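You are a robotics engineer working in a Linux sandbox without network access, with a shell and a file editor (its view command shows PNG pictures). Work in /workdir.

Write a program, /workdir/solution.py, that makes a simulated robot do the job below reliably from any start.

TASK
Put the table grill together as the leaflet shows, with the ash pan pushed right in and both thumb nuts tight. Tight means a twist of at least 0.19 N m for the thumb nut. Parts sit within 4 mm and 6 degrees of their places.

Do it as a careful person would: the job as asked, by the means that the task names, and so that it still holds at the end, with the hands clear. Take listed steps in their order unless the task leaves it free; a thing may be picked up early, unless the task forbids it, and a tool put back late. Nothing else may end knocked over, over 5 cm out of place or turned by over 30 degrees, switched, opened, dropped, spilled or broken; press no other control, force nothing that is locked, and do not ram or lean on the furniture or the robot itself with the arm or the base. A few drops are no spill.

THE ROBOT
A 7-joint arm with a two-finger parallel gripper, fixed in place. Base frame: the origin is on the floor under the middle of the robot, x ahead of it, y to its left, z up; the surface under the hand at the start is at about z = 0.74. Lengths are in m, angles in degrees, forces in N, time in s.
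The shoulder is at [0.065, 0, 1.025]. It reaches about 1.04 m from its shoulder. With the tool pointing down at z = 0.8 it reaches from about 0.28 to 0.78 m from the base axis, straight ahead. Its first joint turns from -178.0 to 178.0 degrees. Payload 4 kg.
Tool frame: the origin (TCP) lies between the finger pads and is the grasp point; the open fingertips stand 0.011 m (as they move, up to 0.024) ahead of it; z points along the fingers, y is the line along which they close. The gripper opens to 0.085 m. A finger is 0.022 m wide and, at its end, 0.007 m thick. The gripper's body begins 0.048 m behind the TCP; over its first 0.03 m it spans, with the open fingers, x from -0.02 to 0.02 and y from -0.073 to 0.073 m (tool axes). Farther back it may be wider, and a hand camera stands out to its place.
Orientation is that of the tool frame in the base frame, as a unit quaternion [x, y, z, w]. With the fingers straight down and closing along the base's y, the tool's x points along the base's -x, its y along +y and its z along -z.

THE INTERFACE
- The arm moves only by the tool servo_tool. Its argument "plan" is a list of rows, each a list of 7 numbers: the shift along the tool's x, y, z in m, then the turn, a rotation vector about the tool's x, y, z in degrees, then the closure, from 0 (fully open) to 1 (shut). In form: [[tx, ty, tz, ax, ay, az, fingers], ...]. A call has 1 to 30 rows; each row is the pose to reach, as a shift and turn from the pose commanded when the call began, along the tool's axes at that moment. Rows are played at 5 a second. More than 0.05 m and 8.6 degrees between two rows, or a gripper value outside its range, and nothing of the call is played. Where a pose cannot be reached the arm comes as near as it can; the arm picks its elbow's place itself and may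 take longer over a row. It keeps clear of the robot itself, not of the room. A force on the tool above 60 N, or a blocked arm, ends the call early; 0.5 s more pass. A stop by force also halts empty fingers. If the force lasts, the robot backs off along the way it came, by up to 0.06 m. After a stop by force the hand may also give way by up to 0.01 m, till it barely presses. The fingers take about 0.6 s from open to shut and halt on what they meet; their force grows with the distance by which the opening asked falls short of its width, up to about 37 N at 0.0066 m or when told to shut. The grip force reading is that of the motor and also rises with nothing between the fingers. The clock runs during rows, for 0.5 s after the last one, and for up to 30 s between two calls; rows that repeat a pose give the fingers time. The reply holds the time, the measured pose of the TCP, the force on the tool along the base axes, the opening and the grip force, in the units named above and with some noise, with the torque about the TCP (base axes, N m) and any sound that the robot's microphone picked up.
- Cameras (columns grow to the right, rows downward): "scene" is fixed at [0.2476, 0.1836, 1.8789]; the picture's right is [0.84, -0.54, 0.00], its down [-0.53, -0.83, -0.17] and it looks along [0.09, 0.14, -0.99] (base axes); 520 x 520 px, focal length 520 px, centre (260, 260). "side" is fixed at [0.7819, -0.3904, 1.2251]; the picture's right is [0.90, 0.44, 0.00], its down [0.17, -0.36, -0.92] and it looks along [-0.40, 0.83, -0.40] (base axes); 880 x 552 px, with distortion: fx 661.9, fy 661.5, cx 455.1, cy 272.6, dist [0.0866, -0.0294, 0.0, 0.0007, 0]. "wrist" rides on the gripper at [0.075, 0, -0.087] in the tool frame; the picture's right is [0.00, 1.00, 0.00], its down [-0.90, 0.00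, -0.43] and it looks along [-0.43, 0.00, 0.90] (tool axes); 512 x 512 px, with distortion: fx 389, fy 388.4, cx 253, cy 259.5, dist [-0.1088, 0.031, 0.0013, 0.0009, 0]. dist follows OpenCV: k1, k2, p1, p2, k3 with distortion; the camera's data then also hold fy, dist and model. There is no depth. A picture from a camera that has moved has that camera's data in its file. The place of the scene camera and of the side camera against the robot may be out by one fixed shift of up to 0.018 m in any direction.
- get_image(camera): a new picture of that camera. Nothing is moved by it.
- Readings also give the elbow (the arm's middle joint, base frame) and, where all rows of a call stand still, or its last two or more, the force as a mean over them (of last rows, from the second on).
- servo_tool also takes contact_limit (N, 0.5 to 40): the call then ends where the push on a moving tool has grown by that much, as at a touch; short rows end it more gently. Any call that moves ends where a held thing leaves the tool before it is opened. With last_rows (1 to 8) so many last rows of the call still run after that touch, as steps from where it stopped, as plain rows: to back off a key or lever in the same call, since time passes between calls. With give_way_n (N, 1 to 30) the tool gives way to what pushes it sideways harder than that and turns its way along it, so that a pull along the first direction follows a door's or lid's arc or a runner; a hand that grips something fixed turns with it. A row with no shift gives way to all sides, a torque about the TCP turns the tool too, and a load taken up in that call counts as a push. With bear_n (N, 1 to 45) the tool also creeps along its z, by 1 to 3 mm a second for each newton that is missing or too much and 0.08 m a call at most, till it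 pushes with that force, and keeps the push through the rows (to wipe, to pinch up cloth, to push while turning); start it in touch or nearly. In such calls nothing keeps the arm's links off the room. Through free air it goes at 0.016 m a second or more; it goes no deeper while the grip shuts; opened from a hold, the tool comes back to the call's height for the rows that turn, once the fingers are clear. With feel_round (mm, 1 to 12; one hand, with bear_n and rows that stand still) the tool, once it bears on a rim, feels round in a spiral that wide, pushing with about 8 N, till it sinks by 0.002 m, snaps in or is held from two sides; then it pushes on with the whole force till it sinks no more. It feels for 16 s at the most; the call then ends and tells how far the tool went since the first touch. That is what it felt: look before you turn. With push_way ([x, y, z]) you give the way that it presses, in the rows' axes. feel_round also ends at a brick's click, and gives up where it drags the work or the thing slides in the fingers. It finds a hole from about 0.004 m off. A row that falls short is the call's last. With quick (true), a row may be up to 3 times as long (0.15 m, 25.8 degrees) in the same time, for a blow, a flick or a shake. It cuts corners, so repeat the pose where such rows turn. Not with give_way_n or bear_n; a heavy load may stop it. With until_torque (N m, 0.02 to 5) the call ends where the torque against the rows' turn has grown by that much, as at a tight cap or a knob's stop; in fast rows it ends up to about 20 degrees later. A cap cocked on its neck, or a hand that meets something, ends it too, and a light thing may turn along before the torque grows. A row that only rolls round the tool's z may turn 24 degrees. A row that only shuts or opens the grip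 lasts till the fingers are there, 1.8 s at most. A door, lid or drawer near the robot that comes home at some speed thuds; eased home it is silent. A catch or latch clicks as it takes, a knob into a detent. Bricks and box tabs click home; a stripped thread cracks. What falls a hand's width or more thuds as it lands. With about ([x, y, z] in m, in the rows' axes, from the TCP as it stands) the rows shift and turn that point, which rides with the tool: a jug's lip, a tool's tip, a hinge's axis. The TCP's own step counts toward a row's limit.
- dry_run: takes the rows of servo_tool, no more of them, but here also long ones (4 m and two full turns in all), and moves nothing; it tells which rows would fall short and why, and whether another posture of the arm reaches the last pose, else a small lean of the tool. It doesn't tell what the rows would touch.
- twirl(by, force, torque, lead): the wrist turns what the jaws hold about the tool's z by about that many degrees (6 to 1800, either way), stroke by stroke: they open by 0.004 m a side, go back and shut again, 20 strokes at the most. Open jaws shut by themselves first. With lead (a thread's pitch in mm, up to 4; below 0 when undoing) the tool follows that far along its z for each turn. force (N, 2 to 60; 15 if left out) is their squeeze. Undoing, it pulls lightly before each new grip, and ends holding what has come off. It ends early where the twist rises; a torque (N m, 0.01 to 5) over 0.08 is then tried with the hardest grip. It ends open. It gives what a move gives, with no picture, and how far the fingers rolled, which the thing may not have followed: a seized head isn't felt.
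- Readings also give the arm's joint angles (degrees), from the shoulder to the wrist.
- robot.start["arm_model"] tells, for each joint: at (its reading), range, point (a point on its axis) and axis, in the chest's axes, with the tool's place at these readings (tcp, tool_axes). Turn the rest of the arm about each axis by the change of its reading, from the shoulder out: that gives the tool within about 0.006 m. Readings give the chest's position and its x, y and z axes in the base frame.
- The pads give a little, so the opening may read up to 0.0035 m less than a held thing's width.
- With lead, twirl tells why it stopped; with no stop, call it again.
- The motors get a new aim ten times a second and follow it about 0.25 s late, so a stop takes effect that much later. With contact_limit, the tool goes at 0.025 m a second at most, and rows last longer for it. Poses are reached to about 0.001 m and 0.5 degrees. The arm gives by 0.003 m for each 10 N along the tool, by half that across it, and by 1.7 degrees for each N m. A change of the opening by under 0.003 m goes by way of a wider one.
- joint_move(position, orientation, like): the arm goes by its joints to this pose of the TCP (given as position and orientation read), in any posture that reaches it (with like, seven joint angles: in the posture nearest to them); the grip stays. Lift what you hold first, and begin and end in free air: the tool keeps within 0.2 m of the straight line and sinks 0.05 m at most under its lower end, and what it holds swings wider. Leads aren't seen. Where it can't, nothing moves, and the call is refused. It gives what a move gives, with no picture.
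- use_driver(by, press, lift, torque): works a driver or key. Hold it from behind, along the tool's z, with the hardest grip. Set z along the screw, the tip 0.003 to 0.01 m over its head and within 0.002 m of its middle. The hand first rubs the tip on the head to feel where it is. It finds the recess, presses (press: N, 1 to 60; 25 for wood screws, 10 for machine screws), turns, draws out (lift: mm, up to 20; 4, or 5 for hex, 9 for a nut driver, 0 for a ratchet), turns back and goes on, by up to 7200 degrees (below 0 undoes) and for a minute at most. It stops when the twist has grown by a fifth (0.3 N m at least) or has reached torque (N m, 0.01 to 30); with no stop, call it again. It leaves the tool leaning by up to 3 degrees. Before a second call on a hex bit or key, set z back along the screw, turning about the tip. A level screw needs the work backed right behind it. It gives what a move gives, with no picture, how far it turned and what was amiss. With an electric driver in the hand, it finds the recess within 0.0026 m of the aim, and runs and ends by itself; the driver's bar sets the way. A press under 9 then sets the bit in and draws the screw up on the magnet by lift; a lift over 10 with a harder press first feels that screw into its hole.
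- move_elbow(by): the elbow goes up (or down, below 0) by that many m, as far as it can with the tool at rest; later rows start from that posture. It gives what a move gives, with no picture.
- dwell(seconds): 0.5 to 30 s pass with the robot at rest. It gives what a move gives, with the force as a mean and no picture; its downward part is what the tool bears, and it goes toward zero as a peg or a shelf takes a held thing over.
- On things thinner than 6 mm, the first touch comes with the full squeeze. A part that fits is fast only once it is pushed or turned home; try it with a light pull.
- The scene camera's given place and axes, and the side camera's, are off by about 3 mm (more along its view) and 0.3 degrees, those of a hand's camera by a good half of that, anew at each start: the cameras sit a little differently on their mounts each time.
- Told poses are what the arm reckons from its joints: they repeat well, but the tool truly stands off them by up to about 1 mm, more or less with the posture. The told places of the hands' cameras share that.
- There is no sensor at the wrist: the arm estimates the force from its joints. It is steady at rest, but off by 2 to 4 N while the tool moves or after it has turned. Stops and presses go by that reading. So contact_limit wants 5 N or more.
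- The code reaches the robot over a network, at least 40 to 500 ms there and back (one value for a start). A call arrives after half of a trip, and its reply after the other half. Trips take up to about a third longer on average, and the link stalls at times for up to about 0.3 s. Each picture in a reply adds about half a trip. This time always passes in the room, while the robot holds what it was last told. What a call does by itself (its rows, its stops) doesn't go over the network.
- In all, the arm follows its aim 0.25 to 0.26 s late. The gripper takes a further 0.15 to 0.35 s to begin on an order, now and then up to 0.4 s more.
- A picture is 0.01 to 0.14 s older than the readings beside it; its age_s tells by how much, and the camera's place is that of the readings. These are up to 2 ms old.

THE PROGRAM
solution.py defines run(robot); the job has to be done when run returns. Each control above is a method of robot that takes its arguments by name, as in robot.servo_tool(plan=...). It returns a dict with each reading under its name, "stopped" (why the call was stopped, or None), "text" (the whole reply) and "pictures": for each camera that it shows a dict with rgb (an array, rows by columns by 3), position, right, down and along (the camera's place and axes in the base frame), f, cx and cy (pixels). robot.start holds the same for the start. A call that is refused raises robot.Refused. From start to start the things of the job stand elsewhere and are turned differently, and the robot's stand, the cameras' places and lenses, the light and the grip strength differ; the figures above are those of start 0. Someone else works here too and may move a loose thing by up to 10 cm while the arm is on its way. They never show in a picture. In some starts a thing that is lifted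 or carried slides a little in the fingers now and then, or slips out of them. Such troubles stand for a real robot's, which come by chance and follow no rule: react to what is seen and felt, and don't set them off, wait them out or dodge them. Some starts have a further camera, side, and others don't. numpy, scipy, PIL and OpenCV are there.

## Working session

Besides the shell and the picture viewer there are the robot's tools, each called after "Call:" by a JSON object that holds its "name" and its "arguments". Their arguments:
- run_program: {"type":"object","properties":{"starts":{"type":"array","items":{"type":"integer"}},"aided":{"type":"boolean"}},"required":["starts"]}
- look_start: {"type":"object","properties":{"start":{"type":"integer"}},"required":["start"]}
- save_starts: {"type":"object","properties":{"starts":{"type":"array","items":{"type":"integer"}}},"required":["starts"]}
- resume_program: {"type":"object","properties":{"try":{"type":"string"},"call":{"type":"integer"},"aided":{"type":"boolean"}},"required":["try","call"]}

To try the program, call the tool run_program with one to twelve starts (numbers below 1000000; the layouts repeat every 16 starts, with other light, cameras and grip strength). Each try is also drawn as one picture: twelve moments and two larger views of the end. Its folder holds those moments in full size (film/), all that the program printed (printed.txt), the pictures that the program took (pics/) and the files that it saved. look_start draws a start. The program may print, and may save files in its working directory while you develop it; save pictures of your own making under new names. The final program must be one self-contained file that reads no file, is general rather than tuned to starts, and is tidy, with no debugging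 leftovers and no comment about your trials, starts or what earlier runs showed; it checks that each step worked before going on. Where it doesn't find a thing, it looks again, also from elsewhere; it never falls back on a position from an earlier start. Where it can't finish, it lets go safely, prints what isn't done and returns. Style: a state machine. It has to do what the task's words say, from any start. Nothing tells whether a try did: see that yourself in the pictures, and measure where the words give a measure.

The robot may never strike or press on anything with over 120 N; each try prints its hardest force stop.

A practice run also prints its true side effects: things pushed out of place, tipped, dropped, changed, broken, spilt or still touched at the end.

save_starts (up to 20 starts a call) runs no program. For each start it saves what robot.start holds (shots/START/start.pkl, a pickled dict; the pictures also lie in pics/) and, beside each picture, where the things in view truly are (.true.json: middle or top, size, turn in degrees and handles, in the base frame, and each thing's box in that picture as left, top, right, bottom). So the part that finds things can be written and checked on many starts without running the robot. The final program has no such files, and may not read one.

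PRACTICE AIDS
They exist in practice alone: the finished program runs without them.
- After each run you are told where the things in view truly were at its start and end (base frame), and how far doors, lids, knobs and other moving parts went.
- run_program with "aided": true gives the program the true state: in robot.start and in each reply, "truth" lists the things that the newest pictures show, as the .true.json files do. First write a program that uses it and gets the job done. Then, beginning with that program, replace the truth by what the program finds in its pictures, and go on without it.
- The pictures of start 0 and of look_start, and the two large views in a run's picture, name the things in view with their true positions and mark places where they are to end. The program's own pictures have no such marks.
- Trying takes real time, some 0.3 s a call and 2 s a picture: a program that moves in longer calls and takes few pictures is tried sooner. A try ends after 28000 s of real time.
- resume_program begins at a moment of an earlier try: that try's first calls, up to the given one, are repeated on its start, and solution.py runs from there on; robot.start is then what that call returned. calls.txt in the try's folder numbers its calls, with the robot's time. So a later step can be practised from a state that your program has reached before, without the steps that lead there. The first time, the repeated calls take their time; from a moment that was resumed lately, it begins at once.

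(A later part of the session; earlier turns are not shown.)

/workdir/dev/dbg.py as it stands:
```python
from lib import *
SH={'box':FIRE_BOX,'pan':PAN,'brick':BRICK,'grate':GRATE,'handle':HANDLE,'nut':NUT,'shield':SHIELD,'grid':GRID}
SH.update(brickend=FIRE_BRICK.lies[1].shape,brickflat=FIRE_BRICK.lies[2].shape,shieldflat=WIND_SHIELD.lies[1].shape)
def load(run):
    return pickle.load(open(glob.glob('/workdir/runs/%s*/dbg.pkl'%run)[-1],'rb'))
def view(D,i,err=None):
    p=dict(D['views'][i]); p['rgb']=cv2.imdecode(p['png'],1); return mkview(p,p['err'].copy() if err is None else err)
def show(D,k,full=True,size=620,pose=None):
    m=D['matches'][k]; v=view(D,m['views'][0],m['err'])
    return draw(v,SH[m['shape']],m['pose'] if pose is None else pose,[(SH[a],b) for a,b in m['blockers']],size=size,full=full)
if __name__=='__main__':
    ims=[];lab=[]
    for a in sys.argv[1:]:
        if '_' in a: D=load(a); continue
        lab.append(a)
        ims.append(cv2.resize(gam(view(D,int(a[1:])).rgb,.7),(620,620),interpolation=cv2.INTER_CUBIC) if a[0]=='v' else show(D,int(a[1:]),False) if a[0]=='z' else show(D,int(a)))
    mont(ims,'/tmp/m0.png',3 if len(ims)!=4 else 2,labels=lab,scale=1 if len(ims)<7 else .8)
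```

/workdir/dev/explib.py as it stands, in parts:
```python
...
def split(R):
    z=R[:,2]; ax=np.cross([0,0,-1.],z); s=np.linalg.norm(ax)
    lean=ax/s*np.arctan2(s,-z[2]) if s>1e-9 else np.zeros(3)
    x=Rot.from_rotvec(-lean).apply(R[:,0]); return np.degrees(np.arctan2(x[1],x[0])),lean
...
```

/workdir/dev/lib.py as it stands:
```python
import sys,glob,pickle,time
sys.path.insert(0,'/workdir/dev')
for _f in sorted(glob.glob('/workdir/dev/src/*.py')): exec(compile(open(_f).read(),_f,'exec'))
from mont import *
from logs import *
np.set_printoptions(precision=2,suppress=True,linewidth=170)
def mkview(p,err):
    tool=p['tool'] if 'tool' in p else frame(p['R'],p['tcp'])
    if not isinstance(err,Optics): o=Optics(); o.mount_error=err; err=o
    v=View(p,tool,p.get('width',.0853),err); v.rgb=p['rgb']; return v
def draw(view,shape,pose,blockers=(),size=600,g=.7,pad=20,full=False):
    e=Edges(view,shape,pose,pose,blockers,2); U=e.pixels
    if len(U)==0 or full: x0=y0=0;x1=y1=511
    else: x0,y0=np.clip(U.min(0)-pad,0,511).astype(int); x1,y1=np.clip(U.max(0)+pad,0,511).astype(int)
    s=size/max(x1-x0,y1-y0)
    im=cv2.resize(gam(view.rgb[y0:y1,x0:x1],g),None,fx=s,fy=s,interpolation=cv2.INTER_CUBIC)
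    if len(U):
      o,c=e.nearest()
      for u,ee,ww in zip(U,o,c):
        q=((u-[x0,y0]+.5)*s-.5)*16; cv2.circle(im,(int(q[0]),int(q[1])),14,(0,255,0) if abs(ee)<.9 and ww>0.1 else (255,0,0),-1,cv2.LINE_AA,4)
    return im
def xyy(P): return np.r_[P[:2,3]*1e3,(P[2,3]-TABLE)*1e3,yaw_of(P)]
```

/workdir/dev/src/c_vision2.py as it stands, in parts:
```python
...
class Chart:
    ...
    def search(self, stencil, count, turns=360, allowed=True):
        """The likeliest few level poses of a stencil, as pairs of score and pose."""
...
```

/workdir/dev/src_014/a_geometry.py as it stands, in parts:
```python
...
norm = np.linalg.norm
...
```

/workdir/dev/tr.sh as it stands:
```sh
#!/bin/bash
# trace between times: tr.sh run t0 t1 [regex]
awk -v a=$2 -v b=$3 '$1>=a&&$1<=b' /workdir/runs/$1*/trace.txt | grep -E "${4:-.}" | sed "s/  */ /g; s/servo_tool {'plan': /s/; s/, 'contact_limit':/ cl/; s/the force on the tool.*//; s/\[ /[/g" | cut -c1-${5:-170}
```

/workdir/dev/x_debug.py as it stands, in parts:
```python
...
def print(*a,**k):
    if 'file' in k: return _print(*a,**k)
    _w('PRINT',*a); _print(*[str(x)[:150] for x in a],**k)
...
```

```bash
cd /workdir/dev; ./tr.sh 017_start48 87 262 "STATE|PRINT|view|match|cl |w[0-9.]+ g[1-9]" 200
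```

```text
 87.2 #31 s6} p [419.3 148.8 836.3] F [1. 1. -1.6] T0.00 w14.1 g32 q [7 115 37 1] | 
 87.2 view 12 TRUE fire brick [0.42, 0.148, 0.801] -72.0 2 [0.777, 0.824] mine [419.4 148.7 800.8]
 87.2 match 39 brick v [12] q0.41 n134 d [0.04 0.78 0. 0.06 0.02 -0.04] at [419.73 147.9 777.82 107.99]
 87.2 match 40 brick v [12] q0.39 n138 d [0.27 0.08 -0.12 0. -0.14 -0.9 ] at [419.64 148.56 777.93 108.84]
 87.2 match 41 brick v [12] q0.54 n133 d [0.02 -0.66 -0.04 -0.05 -0.03 -0.12] at [419.07 149.75 777.85 108.06]
 87.2 match 42 brick v [12] q0.40 n134 d [0.04 0.26 -0.01 0.04 0.01 -0.12] at [419.76 147.81 777.83 108.06]
 87.2 PRINT DROP fire brick 0
 88.4 #33 s2} p [419.2 148.8 836.2] F [0.4 0.8 -1.5] T0.00 w14.1 g32 q [7 115 37 1] | 
 91.2 #35 s1} p [420.7 188.3 851.1] F [1.4 2.3 -1. ] T-0.01 w0.0 g22 q [7 111 42 -5] | 
 91.2 view 13 TRUE fire brick [0.413, 0.185, 0.747] 108.0 90 [0.74, 0.754] mine [420.4 189.4 815.6]
 91.2 PRINT line_up: dropped
 91.2 STATE recover fire brick place 0 grip (0, 14)
 94.5 STATE seek fire brick place 0 grip (0, 14)
 100.3 view 14 TRUE fire brick [0.413, 0.185, 0.747] 108.0 90 [0.74, 0.754] mine [420.5 189.3 763. ]
 100.3 match 43 brick v [14] q0.40 n152 merit 0.69 d [2.4 -3.16 0. 0. -0. 0.79] at [410.19 216.82 740. 117.79]
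 100.3 match 44 brick v [14] q0.29 n158 merit 0.57 d [-2.59 0.09 0. 0. -0. -0. ] at [421.19 182.76 740. 108. ]
 100.3 match 45 brickend v [14] q0.28 n138 merit 0.57 d [1.82 -4.31 -0. 0. 0. 2.39] at [428.16 228.12 740. 107.39]
 100.3 match 46 brickend v [14] q0.26 n146 merit 0.50 d [0.61 -5.27 0. 0. -0. 1.02] at [433.4 211.2 740. 106.02]
 100.3 match 47 brickflat v [14] q0.73 n158 merit 1.29 d [-0.16 -0.24 -0. -0. -0. -3.29] at [412.75 185.19 740. 108.14]
 100.3 match 48 brickflat v [14] q0.44 n177 merit 0.66 d [-2.44 0.98 -0. -0. 0. -2.46] at [277.59 122.87 740. 134.68]
 100.3 STATE choose fire brick place 0 grip (0, 14)
 100.3 STATE plan_righting fire brick place 0 grip (0, 14)
 100.3 STATE fetch fire brick place None grip (0, 14)
 110.2 view 15 TRUE fire brick [0.413, 0.185, 0.747] 108.0 90 [0.74, 0.754] mine [412.7 185.2 747. ]
 110.2 match 49 brick v [15] q0.22 n177 merit 0.41 d [0.69 1.65 -0. -0. 0. 8.86] at [455.01 209.61 740. 107.86]
 110.2 match 50 brick v [15] q0.19 n177 merit 0.37 d [-1.85 3.69 0. -0. -0. -0.01] at [457.81 190.29 740. 107.99]
 110.2 match 51 brickend v [15] q0.25 n147 merit 0.42 d [-2.64 -0.25 0. -0. 0. -0.75] at [394.29 127.02 740. 119.25]
 110.2 match 52 brickend v [15] q0.15 n177 merit 0.35 d [-1.04 -0.35 0. 0. -0. 1.91] at [412.09 186.06 740. -69.95]
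 110.2 match 53 brickflat v [15] q0.61 n148 merit 1.13 d [1.8 4.22 0. -0. -0. -3.25] at [412.16 185.33 740. 108.18]
 110.2 match 54 brickflat v [15] q0.20 n177 merit 0.40 d [-3.09 2.62 0. -0. -0. 4.52] at [418.88 237.59 740. 107.38]
 117.8 #47 s1} p [430.6 191.3 767.3] F [0.1 -0.7 2. ] T-0.10 w46.2 g32 q [12 74 82 3] | 
 119.6 #48 s6} p [430.6 190.9 803.5] F [0.1 -0.4 -1.8] T-0.02 w46.2 g32 q [12 74 86 2] | 
 119.6 view 16 TRUE fire brick [0.384, 0.173, 0.783] -168.0 90 [0.776, 0.79] mine [413.2 185.1 783.9]
 119.6 match 55 brickflat v [16] q0.18 n146 d [0.04 0.07 0.07 -0. -0.03 0.02] at [413.24 185.05 776.82 -71.78]
 119.6 match 56 brickflat v [16] q0.28 n146 d [-0.57 0. 0.36 -0.01 1.57 -0.13] at [413. 185.04 776.63 -71.66]
 119.6 match 57 brickflat v [16] q0.14 n141 d [0.03 0.19 0.04 -0.09 0.08 -0.04] at [413.14 185.49 776.82 -71.69]
 119.6 match 58 brickflat v [16] q0.16 n141 d [0.05 -0.04 0.07 0. 0.06 -0.01] at [413.42 184.6 776.79 -71.76]
 119.6 match 59 brickflat v [16] q0.14 n146 d [-2.79 0.02 8.19 -0.01 3.55 0.01] at [402.22 181.47 776.34 -71.77]
 119.6 match 60 brickflat v [16] q0.22 n146 d [3.48 0.05 1.81 -0.12 2.92 -0.04] at [412.85 184.9 775.26 -71.67]
 119.6 match 61 brickflat v [16] q0.28 n146 d [-0.54 -0.02 0.33 -0.05 1.63 -0.02] at [413.05 185.06 776.63 -71.73]
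 119.6 match 62 brickflat v [16] q0.18 n146 d [-0.22 -0.08 0.27 0.27 -6.1 0.02] at [414.4 185.68 775.79 -71.95]
 119.6 match 63 brickflat v [16] q0.21 n98 d [1.44 -0.02 -9.36 -0.09 3.79 0. ] at [427.29 189.75 780.66 -71.72]
 119.6 STATE set_aside fire brick place None grip (-35, 46)
 128.0 #50 s30} p [459.1 162.6 843.2] F [1.9 -0.7 6.4] T0.25 w46.2 g30 q [-33 72 87 133] | 
 128.0 view 17 TRUE fire brick [0.45, 0.171, 0.793] -38.0 90 [0.74, 0.847] mine [444.1 175.1 824.8]
 128.0 match 64 brickend v [17] q0.16 n146 d [-0.2 0.1 -0.19 -0.02 0.23 0.05] at [443.74 175.17 771.77 139.95]
 128.0 match 65 brickend v [17] q0.15 n146 d [0.53 -0.08 0.4 0.12 -5.01 0.03] at [447.34 171.8 771.5 140.09]
 128.0 match 66 brickend v [17] q0.14 n140 d [-0.04 -0.16 -0.02 0.01 -0.08 -0.04] at [443.3 174.49 771.77 140.02]
 128.0 match 67 brickend v [17] q0.15 n141 d [0.02 -0.15 -0.01 0.03 -0.07 -0.04] at [444.03 175.44 771.8 140.04]
 128.0 match 68 brickend v [17] q0.19 n146 d [-0.98 0.03 1.89 -0.01 2.12 0.01] at [461.54 160.17 771.32 140.08]
 128.0 match 69 brickend v [17] q0.22 n146 d [0.05 -0.01 2.12 -0.09 -0.33 -0.02] at [452.89 167.47 770.28 139.97]
 128.0 match 70 brickend v [17] q0.16 n146 d [-2.2 -0.09 2.11 -0.02 -4.77 -0.02] at [447.33 171.97 768.3 140.01]
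 128.0 match 71 brickend v [17] q0.19 n99 d [-8.07 -0. -1.71 0.01 -3.13 -0.01] at [440.83 177.5 768.2 139.96]
 128.0 match 72 brickend v [17] q0.18 n97 d [-2.95 -0.01 0.13 -0.08 2.46 0.01] at [423.95 191.82 779.74 139.81]
 129.7 #52 s17 cl 6.0} p [459.1 162.7 843.1] F [-1.3 -0.6 0.7] T-0.15 w46.2 g30 q [-33 72 87 133] | stopped in row 3: 
 132.7 STATE choose fire brick place None grip (-35, 46)
 132.7 STATE plan_righting fire brick place None grip (-35, 46)
 132.7 STATE fetch fire brick place None grip (-35, 46)
 142.5 view 18 TRUE fire brick [0.408, 0.204, 0.747] 142.0 90 [0.74, 0.754] mine [444. 175.5 793. ]
 142.5 match 73 brick v [18] q0.42 n172 merit 0.65 d [-4.37 1.56 0. 0. 0. -2.33] at [424.16 224.88 740. 51.67]
 142.5 match 74 brick v [18] q0.32 n176 merit 0.53 d [2.14 1.92 -0. -0. 0. -0.42] at [456.16 126.37 740. 44.58]
 142.5 match 75 brickend v [18] q0.28 n177 merit 0.48 d [-2.5 -5.36 -0. 0. -0. 2.55] at [449.36 178. 740. 142.55]
 142.5 match 76 brickend v [18] q0.12 n170 merit 0.40 d [-6.3 -3.55 -0. 0. -0. -1.94] at [495.23 147.42 740. 148.06]
 142.5 match 77 brickflat v [18] q0.86 n176 merit 1.40 d [0.34 0.76 0. 0. -0. 0.79] at [407.62 204.24 740. 52.22]
 142.5 match 78 brickflat v [18] q0.16 n132 merit 0.30 d [-1.25 -1.93 -0. 0. -0. 0.75] at [472.73 225.32 740. 52.18]
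 142.5 STATE choose fire brick place None grip (-45, 14)
 142.5 STATE plan_righting fire brick place None grip (-45, 14)
 142.5 STATE fetch fire brick place None grip (-45, 14)
 150.6 view 19 TRUE fire brick [0.408, 0.204, 0.747] 142.0 90 [0.74, 0.754] mine [407.6 204.2 747. ]
 150.6 match 79 brick v [19] q0.17 n141 merit 0.41 d [-5.07 -0.02 -0. -0. 0. 5.62] at [369.33 151.72 740. 68.62]
 150.6 match 80 brick v [19] q0.18 n178 merit 0.38 d [2.12 -0.04 0. -0. 0. -1.54] at [409.15 233.71 740. 43.46]
 150.6 match 81 brickend v [19] q0.04 n160 merit 0.24 d [8.39 -0.91 0. 0. 0. 1.81] at [413.48 210.32 740. 54.03]
 150.6 match 82 brickflat v [19] q0.61 n146 merit 1.08 d [1.03 6.02 -0. -0. -0. 0.64] at [407.55 204.81 740. 52.07]
 150.6 match 83 brickflat v [19] q0.28 n169 merit 0.47 d [-5.7 -0.87 -0. -0. 0. 0.59] at [448.74 231.24 740. 52.02]
 160.9 #67 s1} p [424.6 192.5 765.3] F [-0.6 1.3 -0.8] T0.17 w45.9 g32 q [15 87 79 -16] | 
 162.7 #68 s6} p [424.7 192.3 801.7] F [-0.6 0.8 -1.4] T0.00 w45.9 g32 q [15 87 82 -18] | 
 162.7 view 20 TRUE fire brick [0.408, 0.205, 0.783] -178.0 90 [0.776, 0.79] mine [407.9 205.6 783.6]
 162.7 match 84 brickflat v [20] q0.65 n122 d [-0.09 -0.44 0.12 0.11 0.14 -0.19] at [408.12 206.04 776.55 51.85]
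 162.7 match 85 brickflat v [20] q0.67 n122 d [-0.28 -0.36 0.37 0.27 0.13 -0.33] at [407.86 206.21 776.52 51.83]
 162.7 STATE set_aside fire brick place None grip (-45, 46)
 168.8 #70 s22} p [410.1 191.2 845.9] F [0.3 2.8 -1.8] T-0.14 w45.9 g32 q [58 107 50 -102] | 
 168.8 view 21 TRUE fire brick [0.419, 0.175, 0.825] 120.0 90 [0.772, 0.878] mine [419.3 175.7 823.9]
 168.8 match 86 brickend v [21] q0.69 n122 d [-0.45 0.23 -0.49 -0.25 -0.03 -0.02] at [418.17 176.21 770.93 120.08]
 168.8 match 87 brickend v [21] q0.72 n122 d [-0.34 0.12 -0.68 -0.44 -0.01 0.1 ] at [418.18 176.24 771.14 119.86]
 170.2 #72 s3} p [409.9 189.7 825.8] F [0.2 2.3 -2.4] T-0.11 w45.9 g32 q [57 108 47 -104] | 
 172.1 #73 s7 cl 6.0} p [409.9 191. 813.5] F [-0.3 0.4 -1.5] T0.15 w45.9 g32 q [56 108 46 -104] | 
 175.1 STATE choose fire brick place None grip (-45, 46)
 175.1 STATE plan_righting fire brick place None grip (-45, 46)
 175.1 STATE fetch fire brick place None grip (-45, 46)
 184.2 view 22 TRUE fire brick [0.42, 0.175, 0.793] 120.0 90 [0.74, 0.846] mine [419. 175.5 793. ]
 184.2 match 88 brick v [22] q0.40 n178 merit 0.63 d [2.47 -1.28 -0. 0. 0. 0.07] at [375.02 154.28 740. 117.07]
 184.2 match 89 brick v [22] q0.30 n156 merit 0.60 d [-0.4 -1.08 -0. 0. -0. 0.13] at [440.14 187.63 740. 117.13]
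 184.2 match 90 brickend v [22] q0.79 n144 merit 0.99 d [-0.3 -0.14 0. 0. 0. 1.04] at [419.27 175.31 740. 121.04]
 184.2 match 91 brickflat v [22] q0.36 n177 merit 0.50 d [-0.85 -1.88 -0. 0. -0. -2.93] at [413.06 155.7 740. 117.07]
 184.2 match 92 brickflat v [22] q0.12 n173 merit 0.25 d [3.16 1.86 0. -0. 0. 5.61] at [415.41 232.29 740. 142.75]
 191.2 #82 s1} p [435.8 185.5 821. ] F [0.4 0.2 -0.9] T0.10 w14.1 g32 q [2 61 101 4] | 
 193.0 #83 s6} p [436.6 186. 858.5] F [0.6 0.2 -0.5] T0.09 w14.1 g32 q [2 60 105 4] | 
 193.0 view 23 TRUE fire brick [0.42, 0.176, 0.831] 121.0 90 [0.777, 0.884] mine [420.1 176.1 830.5]
 193.0 match 93 brickend v [23] q0.48 n106 d [-0. -0.61 -0.07 -0.15 0.03 -0.07] at [420.14 176.66 777.5 121.16]
 193.0 match 94 brickend v [23] q0.67 n106 d [-0.26 -0.67 -0.46 -0.67 0.59 -0.29] at [420.94 176.84 777.9 121.67]
 193.0 STATE set_aside fire brick place None grip (-45, 14)
 201.4 #85 s27} p [437.1 154.6 811.9] F [2.9 3. 2.5] T0.46 w14.1 g32 q [-41 90 65 123] | 
 201.4 view 24 TRUE fire brick [0.419, 0.176, 0.792] -140.0 179 [0.769, 0.816] mine [418.8 175. 792.7]
 201.4 match 95 brick v [24] q0.53 n106 d [0.05 0.54 0.04 0.04 0.03 0.13] at [419.01 175.37 769.71 -140.11]
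 201.4 match 96 brick v [24] q0.69 n106 d [0.1 0.49 0.85 0.29 0.07 0.34] at [418.43 175.69 769.19 -140.09]
 202.8 #87 s3} p [437.5 154.4 794.6] F [2. 2.3 2.1] T0.33 w14.1 g32 q [-41 91 62 124] | 
 204.8 #88 s7 cl 6.0} p [437.7 154.1 782.6] F [0.5 -1.6 2. ] T-0.08 w14.1 g32 q [-40 90 62 125] | 
 208.2 STATE choose fire brick place None grip (-45, 14)
 208.2 STATE plan_step fire brick place None grip (-45, 14)
 208.2 STATE fetch fire brick place 0 grip (-45, 14)
 217.6 view 25 TRUE fire brick [0.015, 0.653, 0.763] 148.0 0 [0.74, 0.786] mine [15. 654.2 763. ]
 217.6 match 97 brick v [25] q0.73 n144 merit 1.16 d [-0.23 0.3 -0. -0. 0. 3.63] at [15.01 653.79 740. 147.63]
 217.6 match 98 brick v [25] q0.28 n162 merit 0.43 d [1.69 4.74 -0. -0. -0. 1.77] at [18.84 691.32 740. 145.77]
 217.6 match 99 brickend v [25] q0.34 n142 merit 0.62 d [-0.92 7.99 -0. -0. 0. 0.13] at [35.79 682.79 740. 150.13]
 217.6 match 100 brickend v [25] q0.21 n120 merit 0.48 d [1.3 -5.39 -0. 0. 0. 0.05] at [-0.28 603.27 740. 45.05]
 217.6 match 101 brickflat v [25] q0.31 n143 merit 0.53 d [-1.86 0.64 0. 0. -0. 1.76] at [24.17 640.58 740. 147.47]
 217.6 match 102 brickflat v [25] q0.34 n172 merit 0.48 d [-0.07 1.63 0. -0. -0. 1.92] at [-9.87 668.78 740. 147.63]
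 225.0 #97 s1} p [15.6 653.7 799. ] F [-1. 0.8 0.5] T0.17 w14.1 g32 q [26 54 68 -24] | 
 226.8 #98 s6} p [15.4 654.1 835.7] F [-1.2 0.4 0.1] T-0.02 w0.0 g24 q [26 52 73 -25] | 
 226.8 view 26 TRUE fire brick [0.038, 0.643, 0.747] -30.0 90 [0.74, 0.754] mine [15.4 654.4 800.2]
 226.8 PRINT fetch: the fire brick is not in the fingers
 226.8 STATE recover fire brick place 0 grip (0, 14)
 229.9 STATE seek fire brick place 0 grip (0, 14)
 236.3 view 27 TRUE fire brick [0.038, 0.643, 0.747] -30.0 90 [0.74, 0.754] mine [15.4 654.5 763. ]
 236.3 match 103 brick v [27] q0.37 n162 merit 0.70 d [-1.59 -2.89 0. -0. -0. -2.96] at [18.16 656.37 740. 150.04]
 236.3 match 104 brick v [27] q0.37 n161 merit 0.65 d [-2.81 -0.68 0. 0. -0. -1.75] at [42.25 641.85 740. 151.25]
 236.3 match 105 brickend v [27] q0.24 n177 merit 0.59 d [-4.94 -5.52 0. 0. -0. -0.31] at [34.69 561. 740. 119.69]
 236.3 match 106 brickend v [27] q0.24 n150 merit 0.55 d [-1.98 1.85 0. -0. -0. 0.1 ] at [-111.27 598.43 740. 45.1 ]
 236.3 match 107 brickflat v [27] q0.66 n161 merit 1.15 d [-1.7 -1.99 0. -0. -0. -4.2 ] at [37.83 643.58 740. 150.09]
 236.3 match 108 brickflat v [27] q0.35 n161 merit 0.58 d [-0.07 -1.51 -0. 0. 0. 2.21] at [-111.58 557.37 740. 45.07]
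 236.3 STATE choose fire brick place 0 grip (0, 14)
 236.3 STATE plan_righting fire brick place 0 grip (0, 14)
 236.3 STATE fetch coal grate place None grip (0, 14)
 247.8 view 28 TRUE coal grate [0.156, 0.596, 0.753] -46.0 0 [0.74, 0.766] mine [155.8 597. 753. ]
 247.8 match 109 grate v [28] q0.75 n563 merit 1.26 d [0. 0.87 0. -0. -0. 1.85] at [155.16 596.42 740. 133.85]
 255.5 #110 s1} p [155.8 596.7 774.6] F [-0.3 -1. 0.4] T-0.02 w8.1 g32 q [29 71 59 -19] | 
 257.2 #111 s6} p [155.8 597.4 812.8] F [-1.4 0. 0.5] T-0.05 w0.0 g24 q [30 69 63 -20] | 
 257.2 view 29 TRUE coal grate [0.157, 0.595, 0.753] -46.0 0 [0.74, 0.766] mine [155.9 597.6 791.2]
 257.2 PRINT fetch: the coal grate is not in the fingers
 257.2 STATE recover coal grate place None grip (0, 8)
 260.4 STATE seek coal grate place None grip (0, 8)
```

View /workdir/runs/017_start48/film.png

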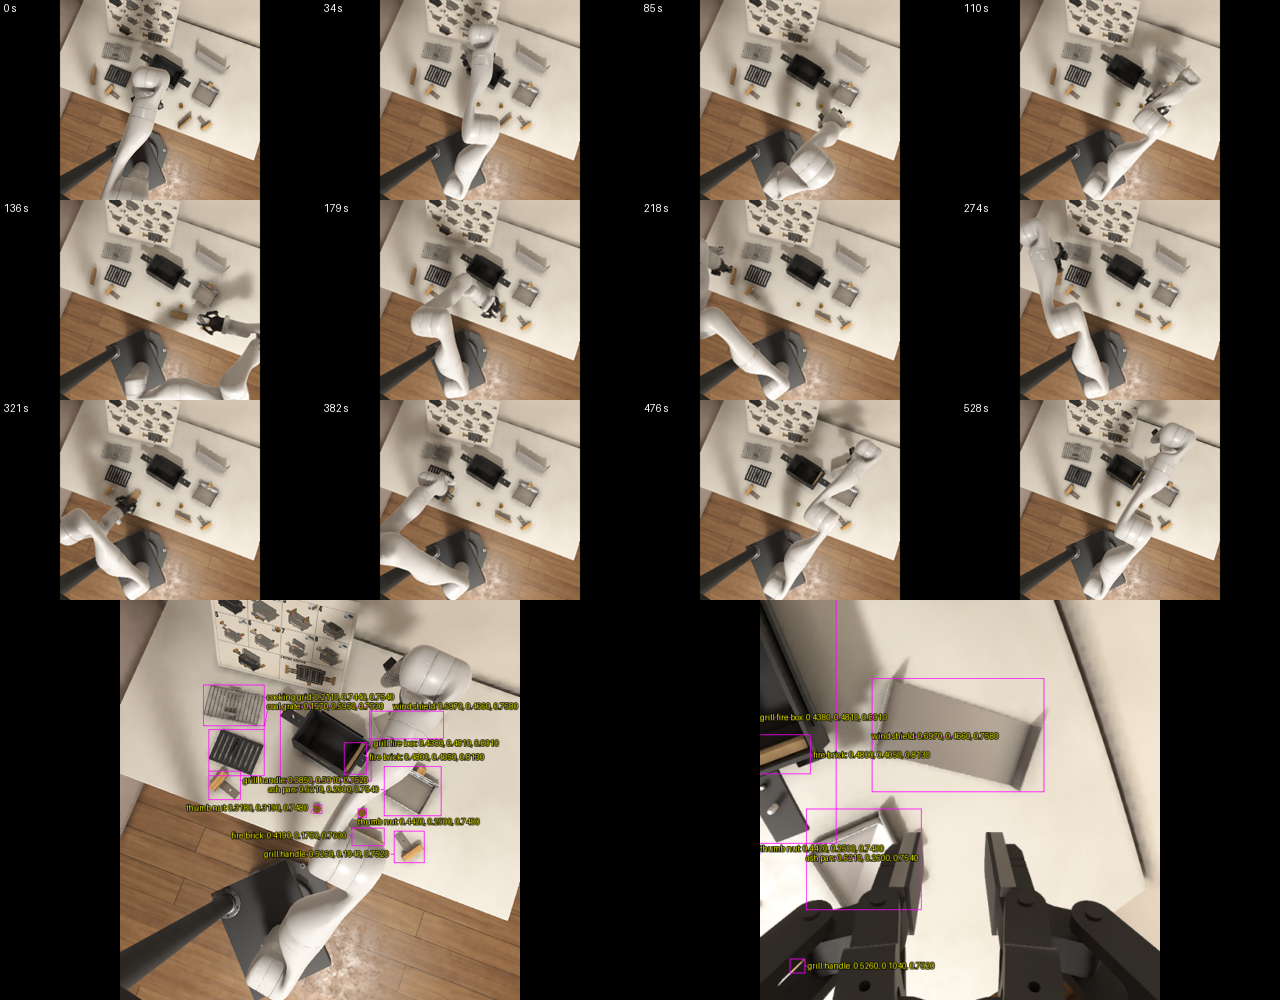

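```bash
cd /workdir/dev; ./tr.sh 017_start48 426 498 "STATE|PRINT|view|shieldflat.*merit 1|match.*shield.*[0-9] d \[|cl |w[0-9.]+ g[1-9]" 170 | grep -v "merit 0"; echo; ./tr.sh 017_start53 96 190 "STATE|PRINT|view|match|cl |w[0-9.]+ g[1-9]" 170 | grep -v "merit 0.[0-5]"| head -70
```

```text
 426.5 #195 s1} p [664.8 446.4 951.5] F [0.1 -0.2 -0.4] T0.16 w0.0 g26 q [0 34 73 84] | 
 426.5 view 47 TRUE wind shield [0.684, 0.429, 0.758] 123.0 90 [0.74, 0.775] mine [700.2 439.6 915.3]
 426.5 PRINT line_up: dropped
 426.5 STATE recover wind shield place 0 grip (0, 3)
 429.6 STATE seek wind shield place 0 grip (0, 3)
 432.8 view 48 TRUE wind shield [0.684, 0.429, 0.758] 123.0 90 [0.74, 0.775] mine [711.1 447. 787.5]
 432.8 match 172 shieldflat v [48] q0.74 n287 merit 1.09 d [-1.38 -0.75 0. -0. 0. -1.57] at [684.5 430.34 740. 123.43]
 432.8 STATE choose wind shield place 0 grip (0, 3)
 432.8 STATE plan_righting wind shield place 0 grip (0, 3)
 432.8 STATE fetch wind shield place None grip (0, 3)
 443.7 view 49 TRUE wind shield [0.684, 0.429, 0.758] 123.0 90 [0.74, 0.775] mine [684.5 430.3 757.5]
 443.7 match 175 shieldflat v [49] q0.77 n138 merit 1.02 d [0.16 0.93 -0. 0. 0. -1.59] at [683.65 429.93 740. 123.41]
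 452.7 #209 s1} p [713.9 325.8 773.6] F [-0.8 1.2 -0.8] T-0.03 w2.2 g27 q [7 71 28 23] | 
 454.5 #210 s6} p [713.6 326.5 810.1] F [0.2 0.7 -1.8] T-0.13 w2.2 g27 q [10 70 32 24] | 
 454.5 view 50 TRUE wind shield [0.683, 0.431, 0.794] 123.0 90 [0.776, 0.812] mine [683.5 430.8 795.1]
 454.5 STATE set_aside wind shield place None grip (25, 3)
 463.5 #212 s30} p [589.6 384. 849.5] F [-1.7 -1.9 -1.6] T-0.09 w3.0 g27 q [-11 86 56 -40] | 
 463.5 view 51 TRUE wind shield [0.693, 0.4, 0.817] 0.0 1 [0.769, 0.865] mine [694.4 399.9 817.6]
 464.9 #214 s3} p [589.3 384.6 830.9] F [-1.3 -0.1 -0.1] T0.07 w3.0 g27 q [-12 86 55 -38] | 
 466.9 #215 s7 cl 6.0} p [590.5 384.9 819.9] F [1.2 -0.8 -0.5] T0.00 w2.2 g28 q [-12 85 54 -37] | 
 469.9 STATE choose wind shield place None grip (25, 3)
 469.9 STATE plan_step wind shield place None grip (25, 3)
 469.9 STATE fetch wind shield place 0 grip (25, 3)
 475.9 view 52 TRUE wind shield [0.694, 0.4, 0.787] 0.0 0 [0.74, 0.835] mine [694. 400.5 787.5]
 475.9 match 184 shield v [52] q0.69 n255 merit 1.07 d [-1.25 0.41 0. 0. -0. -0. ] at [692.75 400.91 740. -0. ]
 485.7 #226 s1} p [713.4 413.5 832.7] F [0.8 -0.3 2.5] T0.07 w3.0 g27 q [13 34 66 -27] | 
 487.5 #227 s6} p [713.1 413.9 867.7] F [-1.4 -0.2 -0.5] T-0.17 w0.0 g26 q [13 30 70 -28] | 
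 487.5 view 53 TRUE wind shield [0.697, 0.466, 0.758] -2.0 90 [0.74, 0.775] mine [693.6 403. 822.9]
 487.5 PRINT fetch: the wind shield is not in the fingers
 487.5 STATE recover wind shield place 0 grip (12, 3)
 490.8 STATE seek wind shield place 0 grip (12, 3)
 497.2 view 54 TRUE wind shield [0.697, 0.466, 0.758] -2.0 90 [0.74, 0.775] mine [693.6 409.3 787.5]
 497.2 STATE choose wind shield place 0 grip (12, 3)
 497.2 STATE plan_righting wind shield place 0 grip (12, 3)
 497.2 PRINT plan_righting: the wind shield has toppled out of reach
 497.2 STATE recover wind shield place 0 grip (12, 3)

 96.6 #31 s6} p [376.4 7.2 836.5] F [0.7 -1. -3.3] T-0.07 w14.0 g41 q [-9 128 31 75] | 
 96.6 view 12 TRUE fire brick [0.376, 0.007, 0.8] -7.0 1 [0.777, 0.824] mine [376.6 7.4 801. ]
 96.6 match 38 brick v [12] q0.61 n136 d [-0.04 0.3 0.11 0.09 -0.12 -0.07] at [376.89 7.44 777.91 -7.47]
 96.6 match 39 brick v [12] q0.69 n135 d [-0.78 0.32 1.07 0.71 -0.58 -0.1 ] at [376.32 6.43 776.94 -7.44]
 96.6 PRINT DROP fire brick 0.07
 98.8 #33 s5} p [377.2 7.5 906. ] F [-0.1 -1. -1.8] T-0.10 w14.0 g40 q [-11 122 45 78] | 
 101.9 #35 s1} p [376.3 7.1 921.6] F [0. -0.7 -1.4] T-0.10 w0.0 g30 q [-12 120 49 79] | 
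 101.9 view 13 TRUE fire brick [0.375, 0.007, 0.763] -8.0 0 [0.74, 0.786] mine [376.4 6.4 885. ]
 101.9 PRINT line_up: dropped
 101.9 STATE recover fire brick place 0 grip (0, 14)
 106.0 STATE seek fire brick place 0 grip (0, 14)
 109.5 view 14 TRUE fire brick [0.375, 0.007, 0.763] -8.0 0 [0.74, 0.786] mine [376.2 6.3 763. ]
 109.5 match 40 brick v [14] q0.68 n177 merit 1.11 d [1.08 -0.68 -0. -0. 0. 0.87] at [375.26 7.17 740. 171.87]
 109.5 match 42 brickend v [14] q0.32 n178 merit 0.60 d [-0.74 -5.91 0. -0. -0. 0.52] at [383.48 40.43 740. 0.52]
 109.5 match 44 brickflat v [14] q0.44 n176 merit 0.70 d [-4.15 0.93 -0. -0. -0. 8.4 ] at [284.18 -59.21 740. 179.83]
 109.5 STATE choose fire brick place 0 grip (0, 14)
 109.5 STATE plan_step fire brick place 0 grip (0, 14)
 109.5 STATE fetch fire brick place 0 grip (0, 14)
 115.6 view 15 TRUE fire brick [0.375, 0.007, 0.763] -8.0 0 [0.74, 0.786] mine [375.3 7.2 763. ]
 115.6 match 46 brick v [15] q0.78 n144 merit 1.23 d [-0.06 -0.22 -0. 0. 0. 0.97] at [375.36 7.38 740. 171.97]
 115.6 match 50 brickflat v [15] q0.37 n137 merit 0.62 d [2.56 -4.02 -0. -0. 0. 0.59] at [357.33 -12.47 740. 172.02]
 125.2 #48 s1} p [375.3 7.2 798.4] F [-0.4 -0.9 -1.6] T-0.01 w14.0 g41 q [-8 130 23 72] | 
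 127.2 #49 s6} p [374.2 7.8 835.8] F [-0.5 -0.4 -2. ] T0.01 w14.0 g41 q [-8 128 31 75] | 
 127.2 view 16 TRUE fire brick [0.374, 0.007, 0.8] -8.0 1 [0.777, 0.824] mine [374.2 7.7 800.3]
 127.2 match 51 brick v [16] q0.32 n134 d [0.14 0.57 0.06 -0.01 0.15 -0.23] at [374.79 7.81 777.26 -7.32]
 127.2 match 52 brick v [16] q0.31 n139 d [-0.83 0.15 -0.7 0.02 1.96 -0.84] at [374.4 8.22 778.04 -6.7 ]
 127.2 match 53 brick v [16] q0.41 n133 d [0.1 -0.3 0.14 0. 0.08 0.25] at [373.31 7.92 777.18 -7.79]
 127.2 match 54 brick v [16] q0.66 n133 d [0.08 0.54 0.14 0.11 0.15 0.32] at [375.27 7.68 777.18 -7.86]
 127.2 STATE line_up fire brick place 0 grip (0, 14)
 132.2 #51 s18} p [465.5 164.7 914. ] F [0.9 0.4 -2.3] T-0.09 w14.0 g41 q [-14 100 55 57] | 
 132.2 view 17 TRUE fire brick [0.466, 0.164, 0.872] -4.0 0 [0.849, 0.895] mine [466.8 164.7 878.4]
 132.2 match 55 brick v [17] q0.31 n133 d [0.22 -0.12 0.02 0.05 0.1 -0.27] at [466.77 165.12 855.36 -3.86]
 132.2 match 56 brick v [17] q0.42 n133 d [-0.08 -0.15 0.49 0.28 -1.37 -0.45] at [466.49 163.75 854.89 -3.68]
 132.2 match 57 brick v [17] q0.36 n136 d [0.2 -0.3 0.04 -0.04 0.07 -0.19] at [466.06 165.11 855.34 -3.94]
 132.2 match 58 brick v [17] q0.31 n133 d [0.26 -0.65 -0.02 0.05 0.12 -0.3 ] at [466.84 165.16 855.4 -3.83]
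 132.2 match 59 brick v [17] q0.24 n109 d [-1.76 -0.11 3.44 0.04 0.21 -0.02] at [465.52 146.08 855.45 -4.12]
 132.2 match 60 brick v [17] q0.64 n134 d [7.92 -0.25 8.9 -0.16 4.37 0.03] at [466.96 167.13 846.83 -4.18]
 132.2 match 61 brick v [17] q0.38 n134 d [1.64 -0.15 1.48 -0.24 3.5 0.05] at [467.21 169.01 854. -4.18]
 132.2 match 62 brick v [17] q0.34 n134 d [-1.05 -0.19 2.17 0.07 -3.11 0.09] at [467.04 170.27 853.75 -4.2 ]
 132.2 match 63 brick v [17] q0.28 n133 d [-1.32 0.04 -3.85 0.35 -2.99 0.07] at [467.6 178.56 862.09 -4.15]
 132.2 match 64 box v [17] q0.74 n305 d [-0.56 0.1 0.29 0. 0. -0.03] at [552.81 159.32 740.29 176.05]
 134.8 #53 s6} p [464.6 154.2 921.6] F [-1. 0.7 -2.8] T-0.03 w14.0 g40 q [-18 103 51 67] | 
 134.8 view 18 TRUE fire brick [0.465, 0.159, 0.88] -4.0 8 [0.85, 0.91] mine [466.2 165.4 878.3]
 134.8 match 65 brick v [18] q0.29 n135 d [-0.2 -0.31 0.01 0.02 -0.11 0.01] at [465.9 165.15 855.28 -4.04]
 134.8 match 66 brick v [18] q0.58 n136 d [1.08 -0.3 -0.22 0.1 0.44 -0.31] at [465.93 166.87 855.77 -3.72]
 134.8 match 67 brick v [18] q0.58 n137 d [0.79 0.01 0.12 -0.02 0.67 -0.01] at [465.75 166.83 855.43 -4.02]
 134.8 match 68 brick v [18] q0.23 n135 d [-0.2 -0.69 -0.03 0.08 -0.18 -0.1 ] at [466.05 165.08 855.31 -3.92]
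 134.8 match 69 box v [18] q0.78 n239 d [0.3 -0.01 0.23 0. 0. -0.01] at [552.51 159.35 740.23 176.03]
 136.5 #55 s2} p [464.6 153.2 921.9] F [-0.9 0. -2.4] T-0.09 w14.0 g40 q [-18 102 52 66] | 
 137.6 #56 s2} p [464.6 153.1 921.6] F [-0.7 0.2 -2.3] T-0.07 w14.0 g41 q [-18 102 52 66] | 
 137.6 STATE lower_in fire brick place 0 grip (0, 14)
 139.5 #57 s22 cl 6.0} p [463.8 154.1 915.9] F [0.2 -0.5 0.2] T-0.07 w14.0 g41 q [-17 103 51 65] | stopped in row 6: 
 139.5 STATE back_out fire brick place 0 grip (0, 14)
 141.2 #58 s2 cl 20.0} p [465.3 152.9 922.6] F [-0.2 -1.9 -0.7] T-0.05 w0.0 g33 q [-18 102 52 67] | stopped in row 2: the held thing left the tool; the commande 
 141.2 STATE line_up fire brick place 0 grip (0, 14)
 141.2 view 19 TRUE fire brick [0.47, 0.156, 0.84] -5.0 36 [0.79, 0.89] mine [466.1 164.9 879.3]
 141.2 PRINT line_up: the fire brick is not in the fingers
 141.2 STATE recover fire brick place 0 grip (0, 14)
 145.1 STATE seek fire brick place 0 grip (0, 14)
 148.6 view 20 TRUE fire brick [0.47, 0.156, 0.84] -5.0 36 [0.79, 0.89] mine [466. 165. 763.]
 155.0 view 21 TRUE fire brick [0.47, 0.156, 0.84] -5.0 36 [0.79, 0.89] mine [466. 165. 763.]
 155.0 match 75 brickend v [20, 21] q0.20 n212 merit 0.62 d [-2.85 -3.55 0. 0. -0. 0.4 ] at [445.1 -89.94 740. 105.4 ]
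 155.0 match 77 brickflat v [20, 21] q0.38 n310 merit 0.67 d [-0.23 -2.34 -0. -0. -0. -0.16] at [320.7 269.54 740. -0.16]
 161.6 view 22 TRUE fire brick [0.47, 0.156, 0.84] -5.0 36 [0.79, 0.89] mine [466. 165. 763.]
 161.6 match 83 brickflat v [20, 22, 21] q0.32 n431 merit 0.66 d [1.79 -0.45 -0. -0. -0. 0.81] at [321.27 269.99 740. 0.81]
 170.4 view 23 TRUE fire brick [0.47, 0.156, 0.84] -5.0 36 [0.79, 0.89] mine [466. 165. 763.]
 174.4 view 24 TRUE fire brick [0.47, 0.156, 0.84] -5.0 36 [0.79, 0.89] mine [466. 165. 763.]
 177.0 view 25 TRUE fire brick [0.47, 0.156, 0.84] -5.0 36 [0.79, 0.89] mine [466. 165. 763.]
 179.5 view 26 TRUE fire brick [0.47, 0.156, 0.84] -5.0 36 [0.79, 0.89] mine [466. 165. 763.]
 182.2 view 27 TRUE fire brick [0.47, 0.156, 0.84] -5.0 36 [0.79, 0.89] mine [466. 165. 763.]
```

```bash
cd /workdir/dev; cat > slides.py <<'E'
import re,glob,sys,numpy as np
for d in sorted(sum([glob.glob('/workdir/runs/%s*/'%r) for r in sys.argv[1:]],[])):
    out=[];state='';n=0;last=None;lifts=0;drop=False;t0=0
    for l in open(d+'trace.txt'):
        p=l.split()
        if len(p)>2 and p[1]=='STATE':
            state=p[2]; n=0
            if state=='fetch': last=None; drop=False
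        if 'PRINT DROP' in l: drop=True
        if 'not in the fingers' in l or 'left the tool' in l and not drop: out.append('%s:OUT(%s %s +%.0fs)'%(p[0],state,name,float(p[0])-t0))
        m=re.search(r'view \d+ TRUE (.*?) \[(.*?)\] (\S+) (\S+).* mine \[(.*?)\]',l)
        if m:
            n+=1; name=m[1].split()[-1]
            if state=='fetch' and n==2: lifts+=1; t0=float(p[0])
            if not drop and (state=='fetch' and n==2 or state in('line_up','set_aside')):
                e=np.array(eval(m[2]))*1e3-np.array(m[5].split(),float)
                if 3.5<np.linalg.norm(e)<35: out.append('%s:%s/%s%s t%s'%(p[0],name,state[:4],e.round().astype(int),m[4]))
    print(d[14:-1],lifts,'lifts',' '.join(out).replace('  ',' '))
E
python3 slides.py 012 014 017
```

```text
012_start49 13 lifts 197.1:pan/fetc[-4 -6 -1] t0 203.7:pan/line[-2 -5 -4] t3 206.0:pan/line[-2 -5 -1] t0 388.8:handle/fetc[-9 6 0] t0 395.1:handle/line[-2 -6 0] t0 434.0:handle/line[1 7 0] t2 698.3:OUT(line_up nut +3s) 698.3:OUT(line_up nut +3s) 987.7:shield/line[ 0 0 -6] t3 1034.9:OUT(fetch grid +63s) 1034.9:OUT(fetch grid +63s)
012_start50 13 lifts 96.0:handle/fetc[-9 -3 0] t0 100.4:handle/set_[ 9 -5 0] t1 179.8:pan/fetc[ 4 -4 0] t0 184.7:pan/line[ 2 -6 0] t0 365.9:handle/fetc[ 9 -4 1] t0 381.8:handle/line[-5 -9 0] t1 418.8:handle/fetc[ 9 -4 0] t0 427.5:handle/line[6 9 0] t1
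012_start56 12 lifts 95.3:handle/fetc[ -3 -10  0] t0 106.5:handle/set_[ 4 10 0] t0 195.3:pan/fetc[-4 -3 0] t0 231.8:pan/line[ 4 -4 0] t1 377.0:handle/fetc[ 8 -8 0] t0 388.3:handle/line[-1 4 0] t0 416.1:handle/fetc[ 5 11 -1] t0 420.4:handle/line[ 3 -5 0] t0
012_start58 12 lifts 100.9:handle/fetc[-7 -8 1] t0 108.1:handle/set_[ -8  8 -10] t6 174.0:pan/fetc[-3 -7 0] t0 179.8:pan/line[-2 -6 -1] t0 358.7:handle/fetc[-6 8 -1] t0 364.6:handle/line[-2 -9 0] t1 397.2:handle/fetc[-10 -4 -1] t0 409.5:handle/line[2 9 0] t0 945.6:shield/line[ 3 1 -6] t4 956.7:shield/line[ 3 0 -4] t3 960.6:shield/line[ 4 0 -3] t2
014_start48 11 lifts 93.7:pan/fetc[6 1 0] t0 101.2:pan/set_[ 3 -5 0] t0 120.6:pan/fetc[ 4 -6 1] t1 133.9:pan/line[-8 -3 0] t0 217.1:brick/line[ 0 0 -6] t0 283.8:handle/fetc[-6 1 0] t0 289.2:handle/line[-8 5 0] t0 319.6:handle/fetc[10 -5 0] t0 325.0:handle/line[ 9 -6 -5] t5 326.3:handle/line[ 9 -7 -2] t4 329.8:handle/line[ 8 -6 0] t1
014_start51 10 lifts 166.8:pan/line[ 1 -7 0] t0 314.0:handle/fetc[ -5 -11  0] t0 323.4:handle/line[-3 9 -4] t3 348.6:handle/fetc[-7 -9 -1] t0 360.3:handle/line[ 4 -10  0] t0 628.0:nut/line[ 1 -1 -4] t0 634.6:nut/line[ 2 -3 -6] t0 901.0:shield/line[-4 -1 0] t2
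014_start52 11 lifts 196.4:pan/fetc[-6 2 0] t0 201.7:pan/line[-8 -1 0] t0 358.4:handle/fetc[4 9 0] t0 366.3:handle/line[-9 5 0] t0 395.0:handle/fetc[6 2 0] t0 404.0:handle/line[ 9 -4 0] t1 899.3:shield/line[ 0 -1 -7] t4 913.8:shield/line[-1 1 -5] t1 939.1:shield/set_[ 0 -1 -4] t0
014_start53 10 lifts 97.1:pan/fetc[ 2 -6 0] t0 109.1:pan/line[-2 4 0] t1 231.7:grate/line[ 1 0 -4] t0 247.3:grate/line[ 1 -1 -9] t2 262.5:grate/line[ 0 -2 -9] t2 302.7:handle/fetc[ 7 -7 0] t0 339.2:handle/fetc[-10  2  0] t0 613.0:nut/line[ 0 0 -4] t0 898.0:grid/line[ 0 1 -5] t0 906.0:grid/line[ 0 0 -5] t0
014_start54 11 lifts 131.5:pan/fetc[-4 -4 0] t0 148.2:pan/line[-9 1 0] t1 189.6:OUT(line_up brick +2s) 189.6:OUT(line_up brick +2s) 321.9:handle/fetc[6 2 0] t0 329.6:handle/line[9 5 0] t0 359.8:handle/fetc[-8 -7 -1] t0 365.4:handle/line[-10 -5  0] t0
014_start55 0 lifts 
014_start57 11 lifts 101.2:handle/fetc[-8 7 0] t0 109.7:handle/set_[ 2 -9 0] t1 167.1:pan/fetc[3 5 0] t0 180.4:pan/set_[-3 -4 0] t0 205.6:pan/fetc[-3 -5 0] t0 211.3:pan/line[ 1 -8 0] t1 394.7:handle/fetc[ 6 -7 0] t0 405.5:handle/line[-5 12 0] t1 432.1:handle/fetc[ 3 -10  1] t0 436.6:handle/line[ 4 -9 0] t1
014_start59 11 lifts 92.4:handle/fetc[ 4 -11  0] t0 103.4:handle/set_[-4 10 0] t0 174.6:pan/fetc[-6 -3 1] t0 186.4:pan/line[3 4 1] t0 329.3:handle/fetc[-4 9 -1] t0 375.9:OUT(fetch handle +47s) 375.9:OUT(fetch handle +47s) 406.6:handle/fetc[-4 9 0] t0 413.1:handle/set_[ -2  8 -10] t16 439.5:handle/fetc[-4 9 0] t0 956.5:OUT(set_aside shield +7s) 956.5:OUT(set_aside shield +7s)
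014_start60 13 lifts 117.2:pan/fetc[-9 0 -1] t0 134.8:pan/line[-5 -3 -1] t0 184.8:brick/line[-6 0 -1] t8 200.2:brick/set_[ 5 7 -2] t6 344.7:handle/line[6 3 0] t0 370.3:handle/fetc[-2 4 0] t0 377.2:handle/line[-6 -3 0] t1 402.8:OUT(fetch nut +0s) 429.0:nut/line[-1 0 -4] t0 676.3:OUT(fetch nut +251s) 676.3:OUT(fetch nut +251s)
014_start61 4 lifts 138.7:pan/fetc[-3 -7 0] t0 265.0:OUT(line_up brick +3s) 265.0:OUT(line_up brick +3s)
014_start62 10 lifts 93.1:pan/fetc[-4 -4 0] t0 101.1:pan/line[ 5 -4 -1] t0 250.3:handle/fetc[-10  4  0] t0 258.0:handle/line[-9 -7 -1] t1 287.1:handle/fetc[-6 9 0] t0 294.1:handle/line[9 7 1] t1
014_start63 10 lifts 140.8:pan/fetc[-7 2 -1] t0 156.9:pan/line[ 1 -6 0] t1 318.2:handle/fetc[ 5 9 -1] t0 327.3:handle/line[-5 9 0] t0 360.4:handle/fetc[ 5 -8 0] t0 366.9:handle/line[ 4 -10  0] t1
017_start48 13 lifts 119.6:brick/fetc[-29 -12 -1] t90 128.0:brick/set_[ 6 -4 -32] t90 226.8:OUT(fetch brick +0s) 257.2:OUT(fetch grate +0s) 329.5:brick/set_[ 0 0 -4] t90 487.5:OUT(fetch shield +0s)
017_start50 11 lifts 95.5:handle/fetc[-10 -4  0] t0 101.4:handle/set_[ 9 -5 0] t0 479.6:nut/set_[ 0 -1 3] t179
017_start51 10 lifts 394.0:nut/fetc[ -3 -12  0] t180 423.5:nut/fetc[ 1 -3 5] t90 429.6:nut/set_[-2 -1 4] t89
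017_start53 2 lifts 132.2:brick/line[-1 -1 -6] t0 134.8:brick/line[-1 -6 2] t8 141.2:OUT(back_out brick +14s) 141.2:OUT(line_up brick +14s)
017_start58 11 lifts 103.2:handle/fetc[-7 -7 0] t0 119.4:handle/set_[ 8 -8 1] t0 442.9:shield/line[4 2 1] t1 449.5:shield/line[4 3 3] t2 471.7:shield/set_[-7 -2 0] t1 512.9:shield/line[ 0 1 -3] t1 536.9:shield/line[ 0 2 -4] t1
017_start62 11 lifts 
```

```bash
cd /workdir/dev; ./tr.sh 017_start48 110 120 "#" 170; ./tr.sh 017_start48 217 227 "#" 170;  ./tr.sh 017_start48 247 258 "#" 170; python3 dbg.py 017_start48 v15 v16 v17 017_start53 v17 z60 z66; python3 - <<'E'
import pickle
D=pickle.load(open('/workdir/runs/017_start48/dbg.pkl','rb'))
for i in (15,16): print([t for t in D['views'][i]['truth'] if 'brick' in str(t)])
E
```

```text
 110.2 #43 s21} p [475.8 206.9 835.7] F [-0.4 -0.2 -1.4] T0.05 w66.2 g0 q [12 59 98 1] | 
 113.0 #45 s4} p [456.6 199.4 807.5] F [-0.4 0.3 -1. ] T0.14 w66.2 g0 q [13 66 91 2] | 
 116.1 #46 s13 cl 7.0} p [430.2 191.6 766.8] F [0.4 -1.5 0.1] T-0.16 w66.2 g0 q [12 74 82 2] | 
 117.8 #47 s1} p [430.6 191.3 767.3] F [0.1 -0.7 2. ] T-0.10 w46.2 g32 q [12 74 82 3] | 
 119.6 #48 s6} p [430.6 190.9 803.5] F [0.1 -0.4 -1.8] T-0.02 w46.2 g32 q [12 74 86 2] | 
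 217.6 #93 s28} p [16.7 655.4 885.7] F [0.1 -1.2 -2.6] T0.01 w30.3 g0 q [25 46 80 -26] | 
 220.5 #95 s4} p [15.5 654.4 847.6] F [0.1 -0.5 -2.5] T-0.14 w30.3 g0 q [24 50 75 -26] | 
 223.6 #96 s13 cl 7.0} p [15.6 653.6 798.9] F [-0.1 1. -1.1] T0.16 w30.3 g0 q [26 53 69 -24] | 
 225.0 #97 s1} p [15.6 653.7 799. ] F [-1. 0.8 0.5] T0.17 w14.1 g32 q [26 54 68 -24] | 
 226.8 #98 s6} p [15.4 654.1 835.7] F [-1.2 0.4 0.1] T-0.02 w0.0 g24 q [26 52 73 -25] | 
 247.8 #106 s24} p [156.2 596.4 859. ] F [-0.5 0.3 -0.6] T-0.04 w24.4 g0 q [30 66 69 -21] | 
 251.1 #108 s4} p [154.3 596.3 824.4] F [-0.1 0. -0.3] T0.09 w24.4 g0 q [31 68 65 -20] | 
 254.3 #109 s13 cl 7.0} p [155.7 596.8 774.7] F [-0.3 -0.7 0. ] T-0.08 w24.4 g0 q [29 71 59 -19] | 
 255.5 #110 s1} p [155.8 596.7 774.6] F [-0.3 -1. 0.4] T-0.02 w8.1 g32 q [29 71 59 -19] | 
 257.2 #111 s6} p [155.8 597.4 812.8] F [-1.4 0. 0.5] T-0.05 w0.0 g24 q [30 69 63 -20] | 
[{'name': 'fire brick', 'centre': [0.015, 0.653, 0.763], 'size': [0.014, 0.106, 0.046], 'yaw': 148.0, 'tilt': 0, 'foot_top_z': [0.74, 0.786]}, {'name': 'fire brick', 'centre': [0.413, 0.185, 0.747], 'size': [0.014, 0.106, 0.046], 'yaw': 108.0, 'tilt': 90, 'foot_top_z': [0.74, 0.754]}]
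[{'name': 'fire brick', 'centre': [0.015, 0.653, 0.763], 'size': [0.014, 0.106, 0.046], 'yaw': 148.0, 'tilt': 0, 'foot_top_z': [0.74, 0.786]}, {'name': 'fire brick', 'centre': [0.384, 0.173, 0.783], 'size': [0.014, 0.106, 0.046], 'yaw': -168.0, 'tilt': 90, 'foot_top_z': [0.776, 0.79]}]
```

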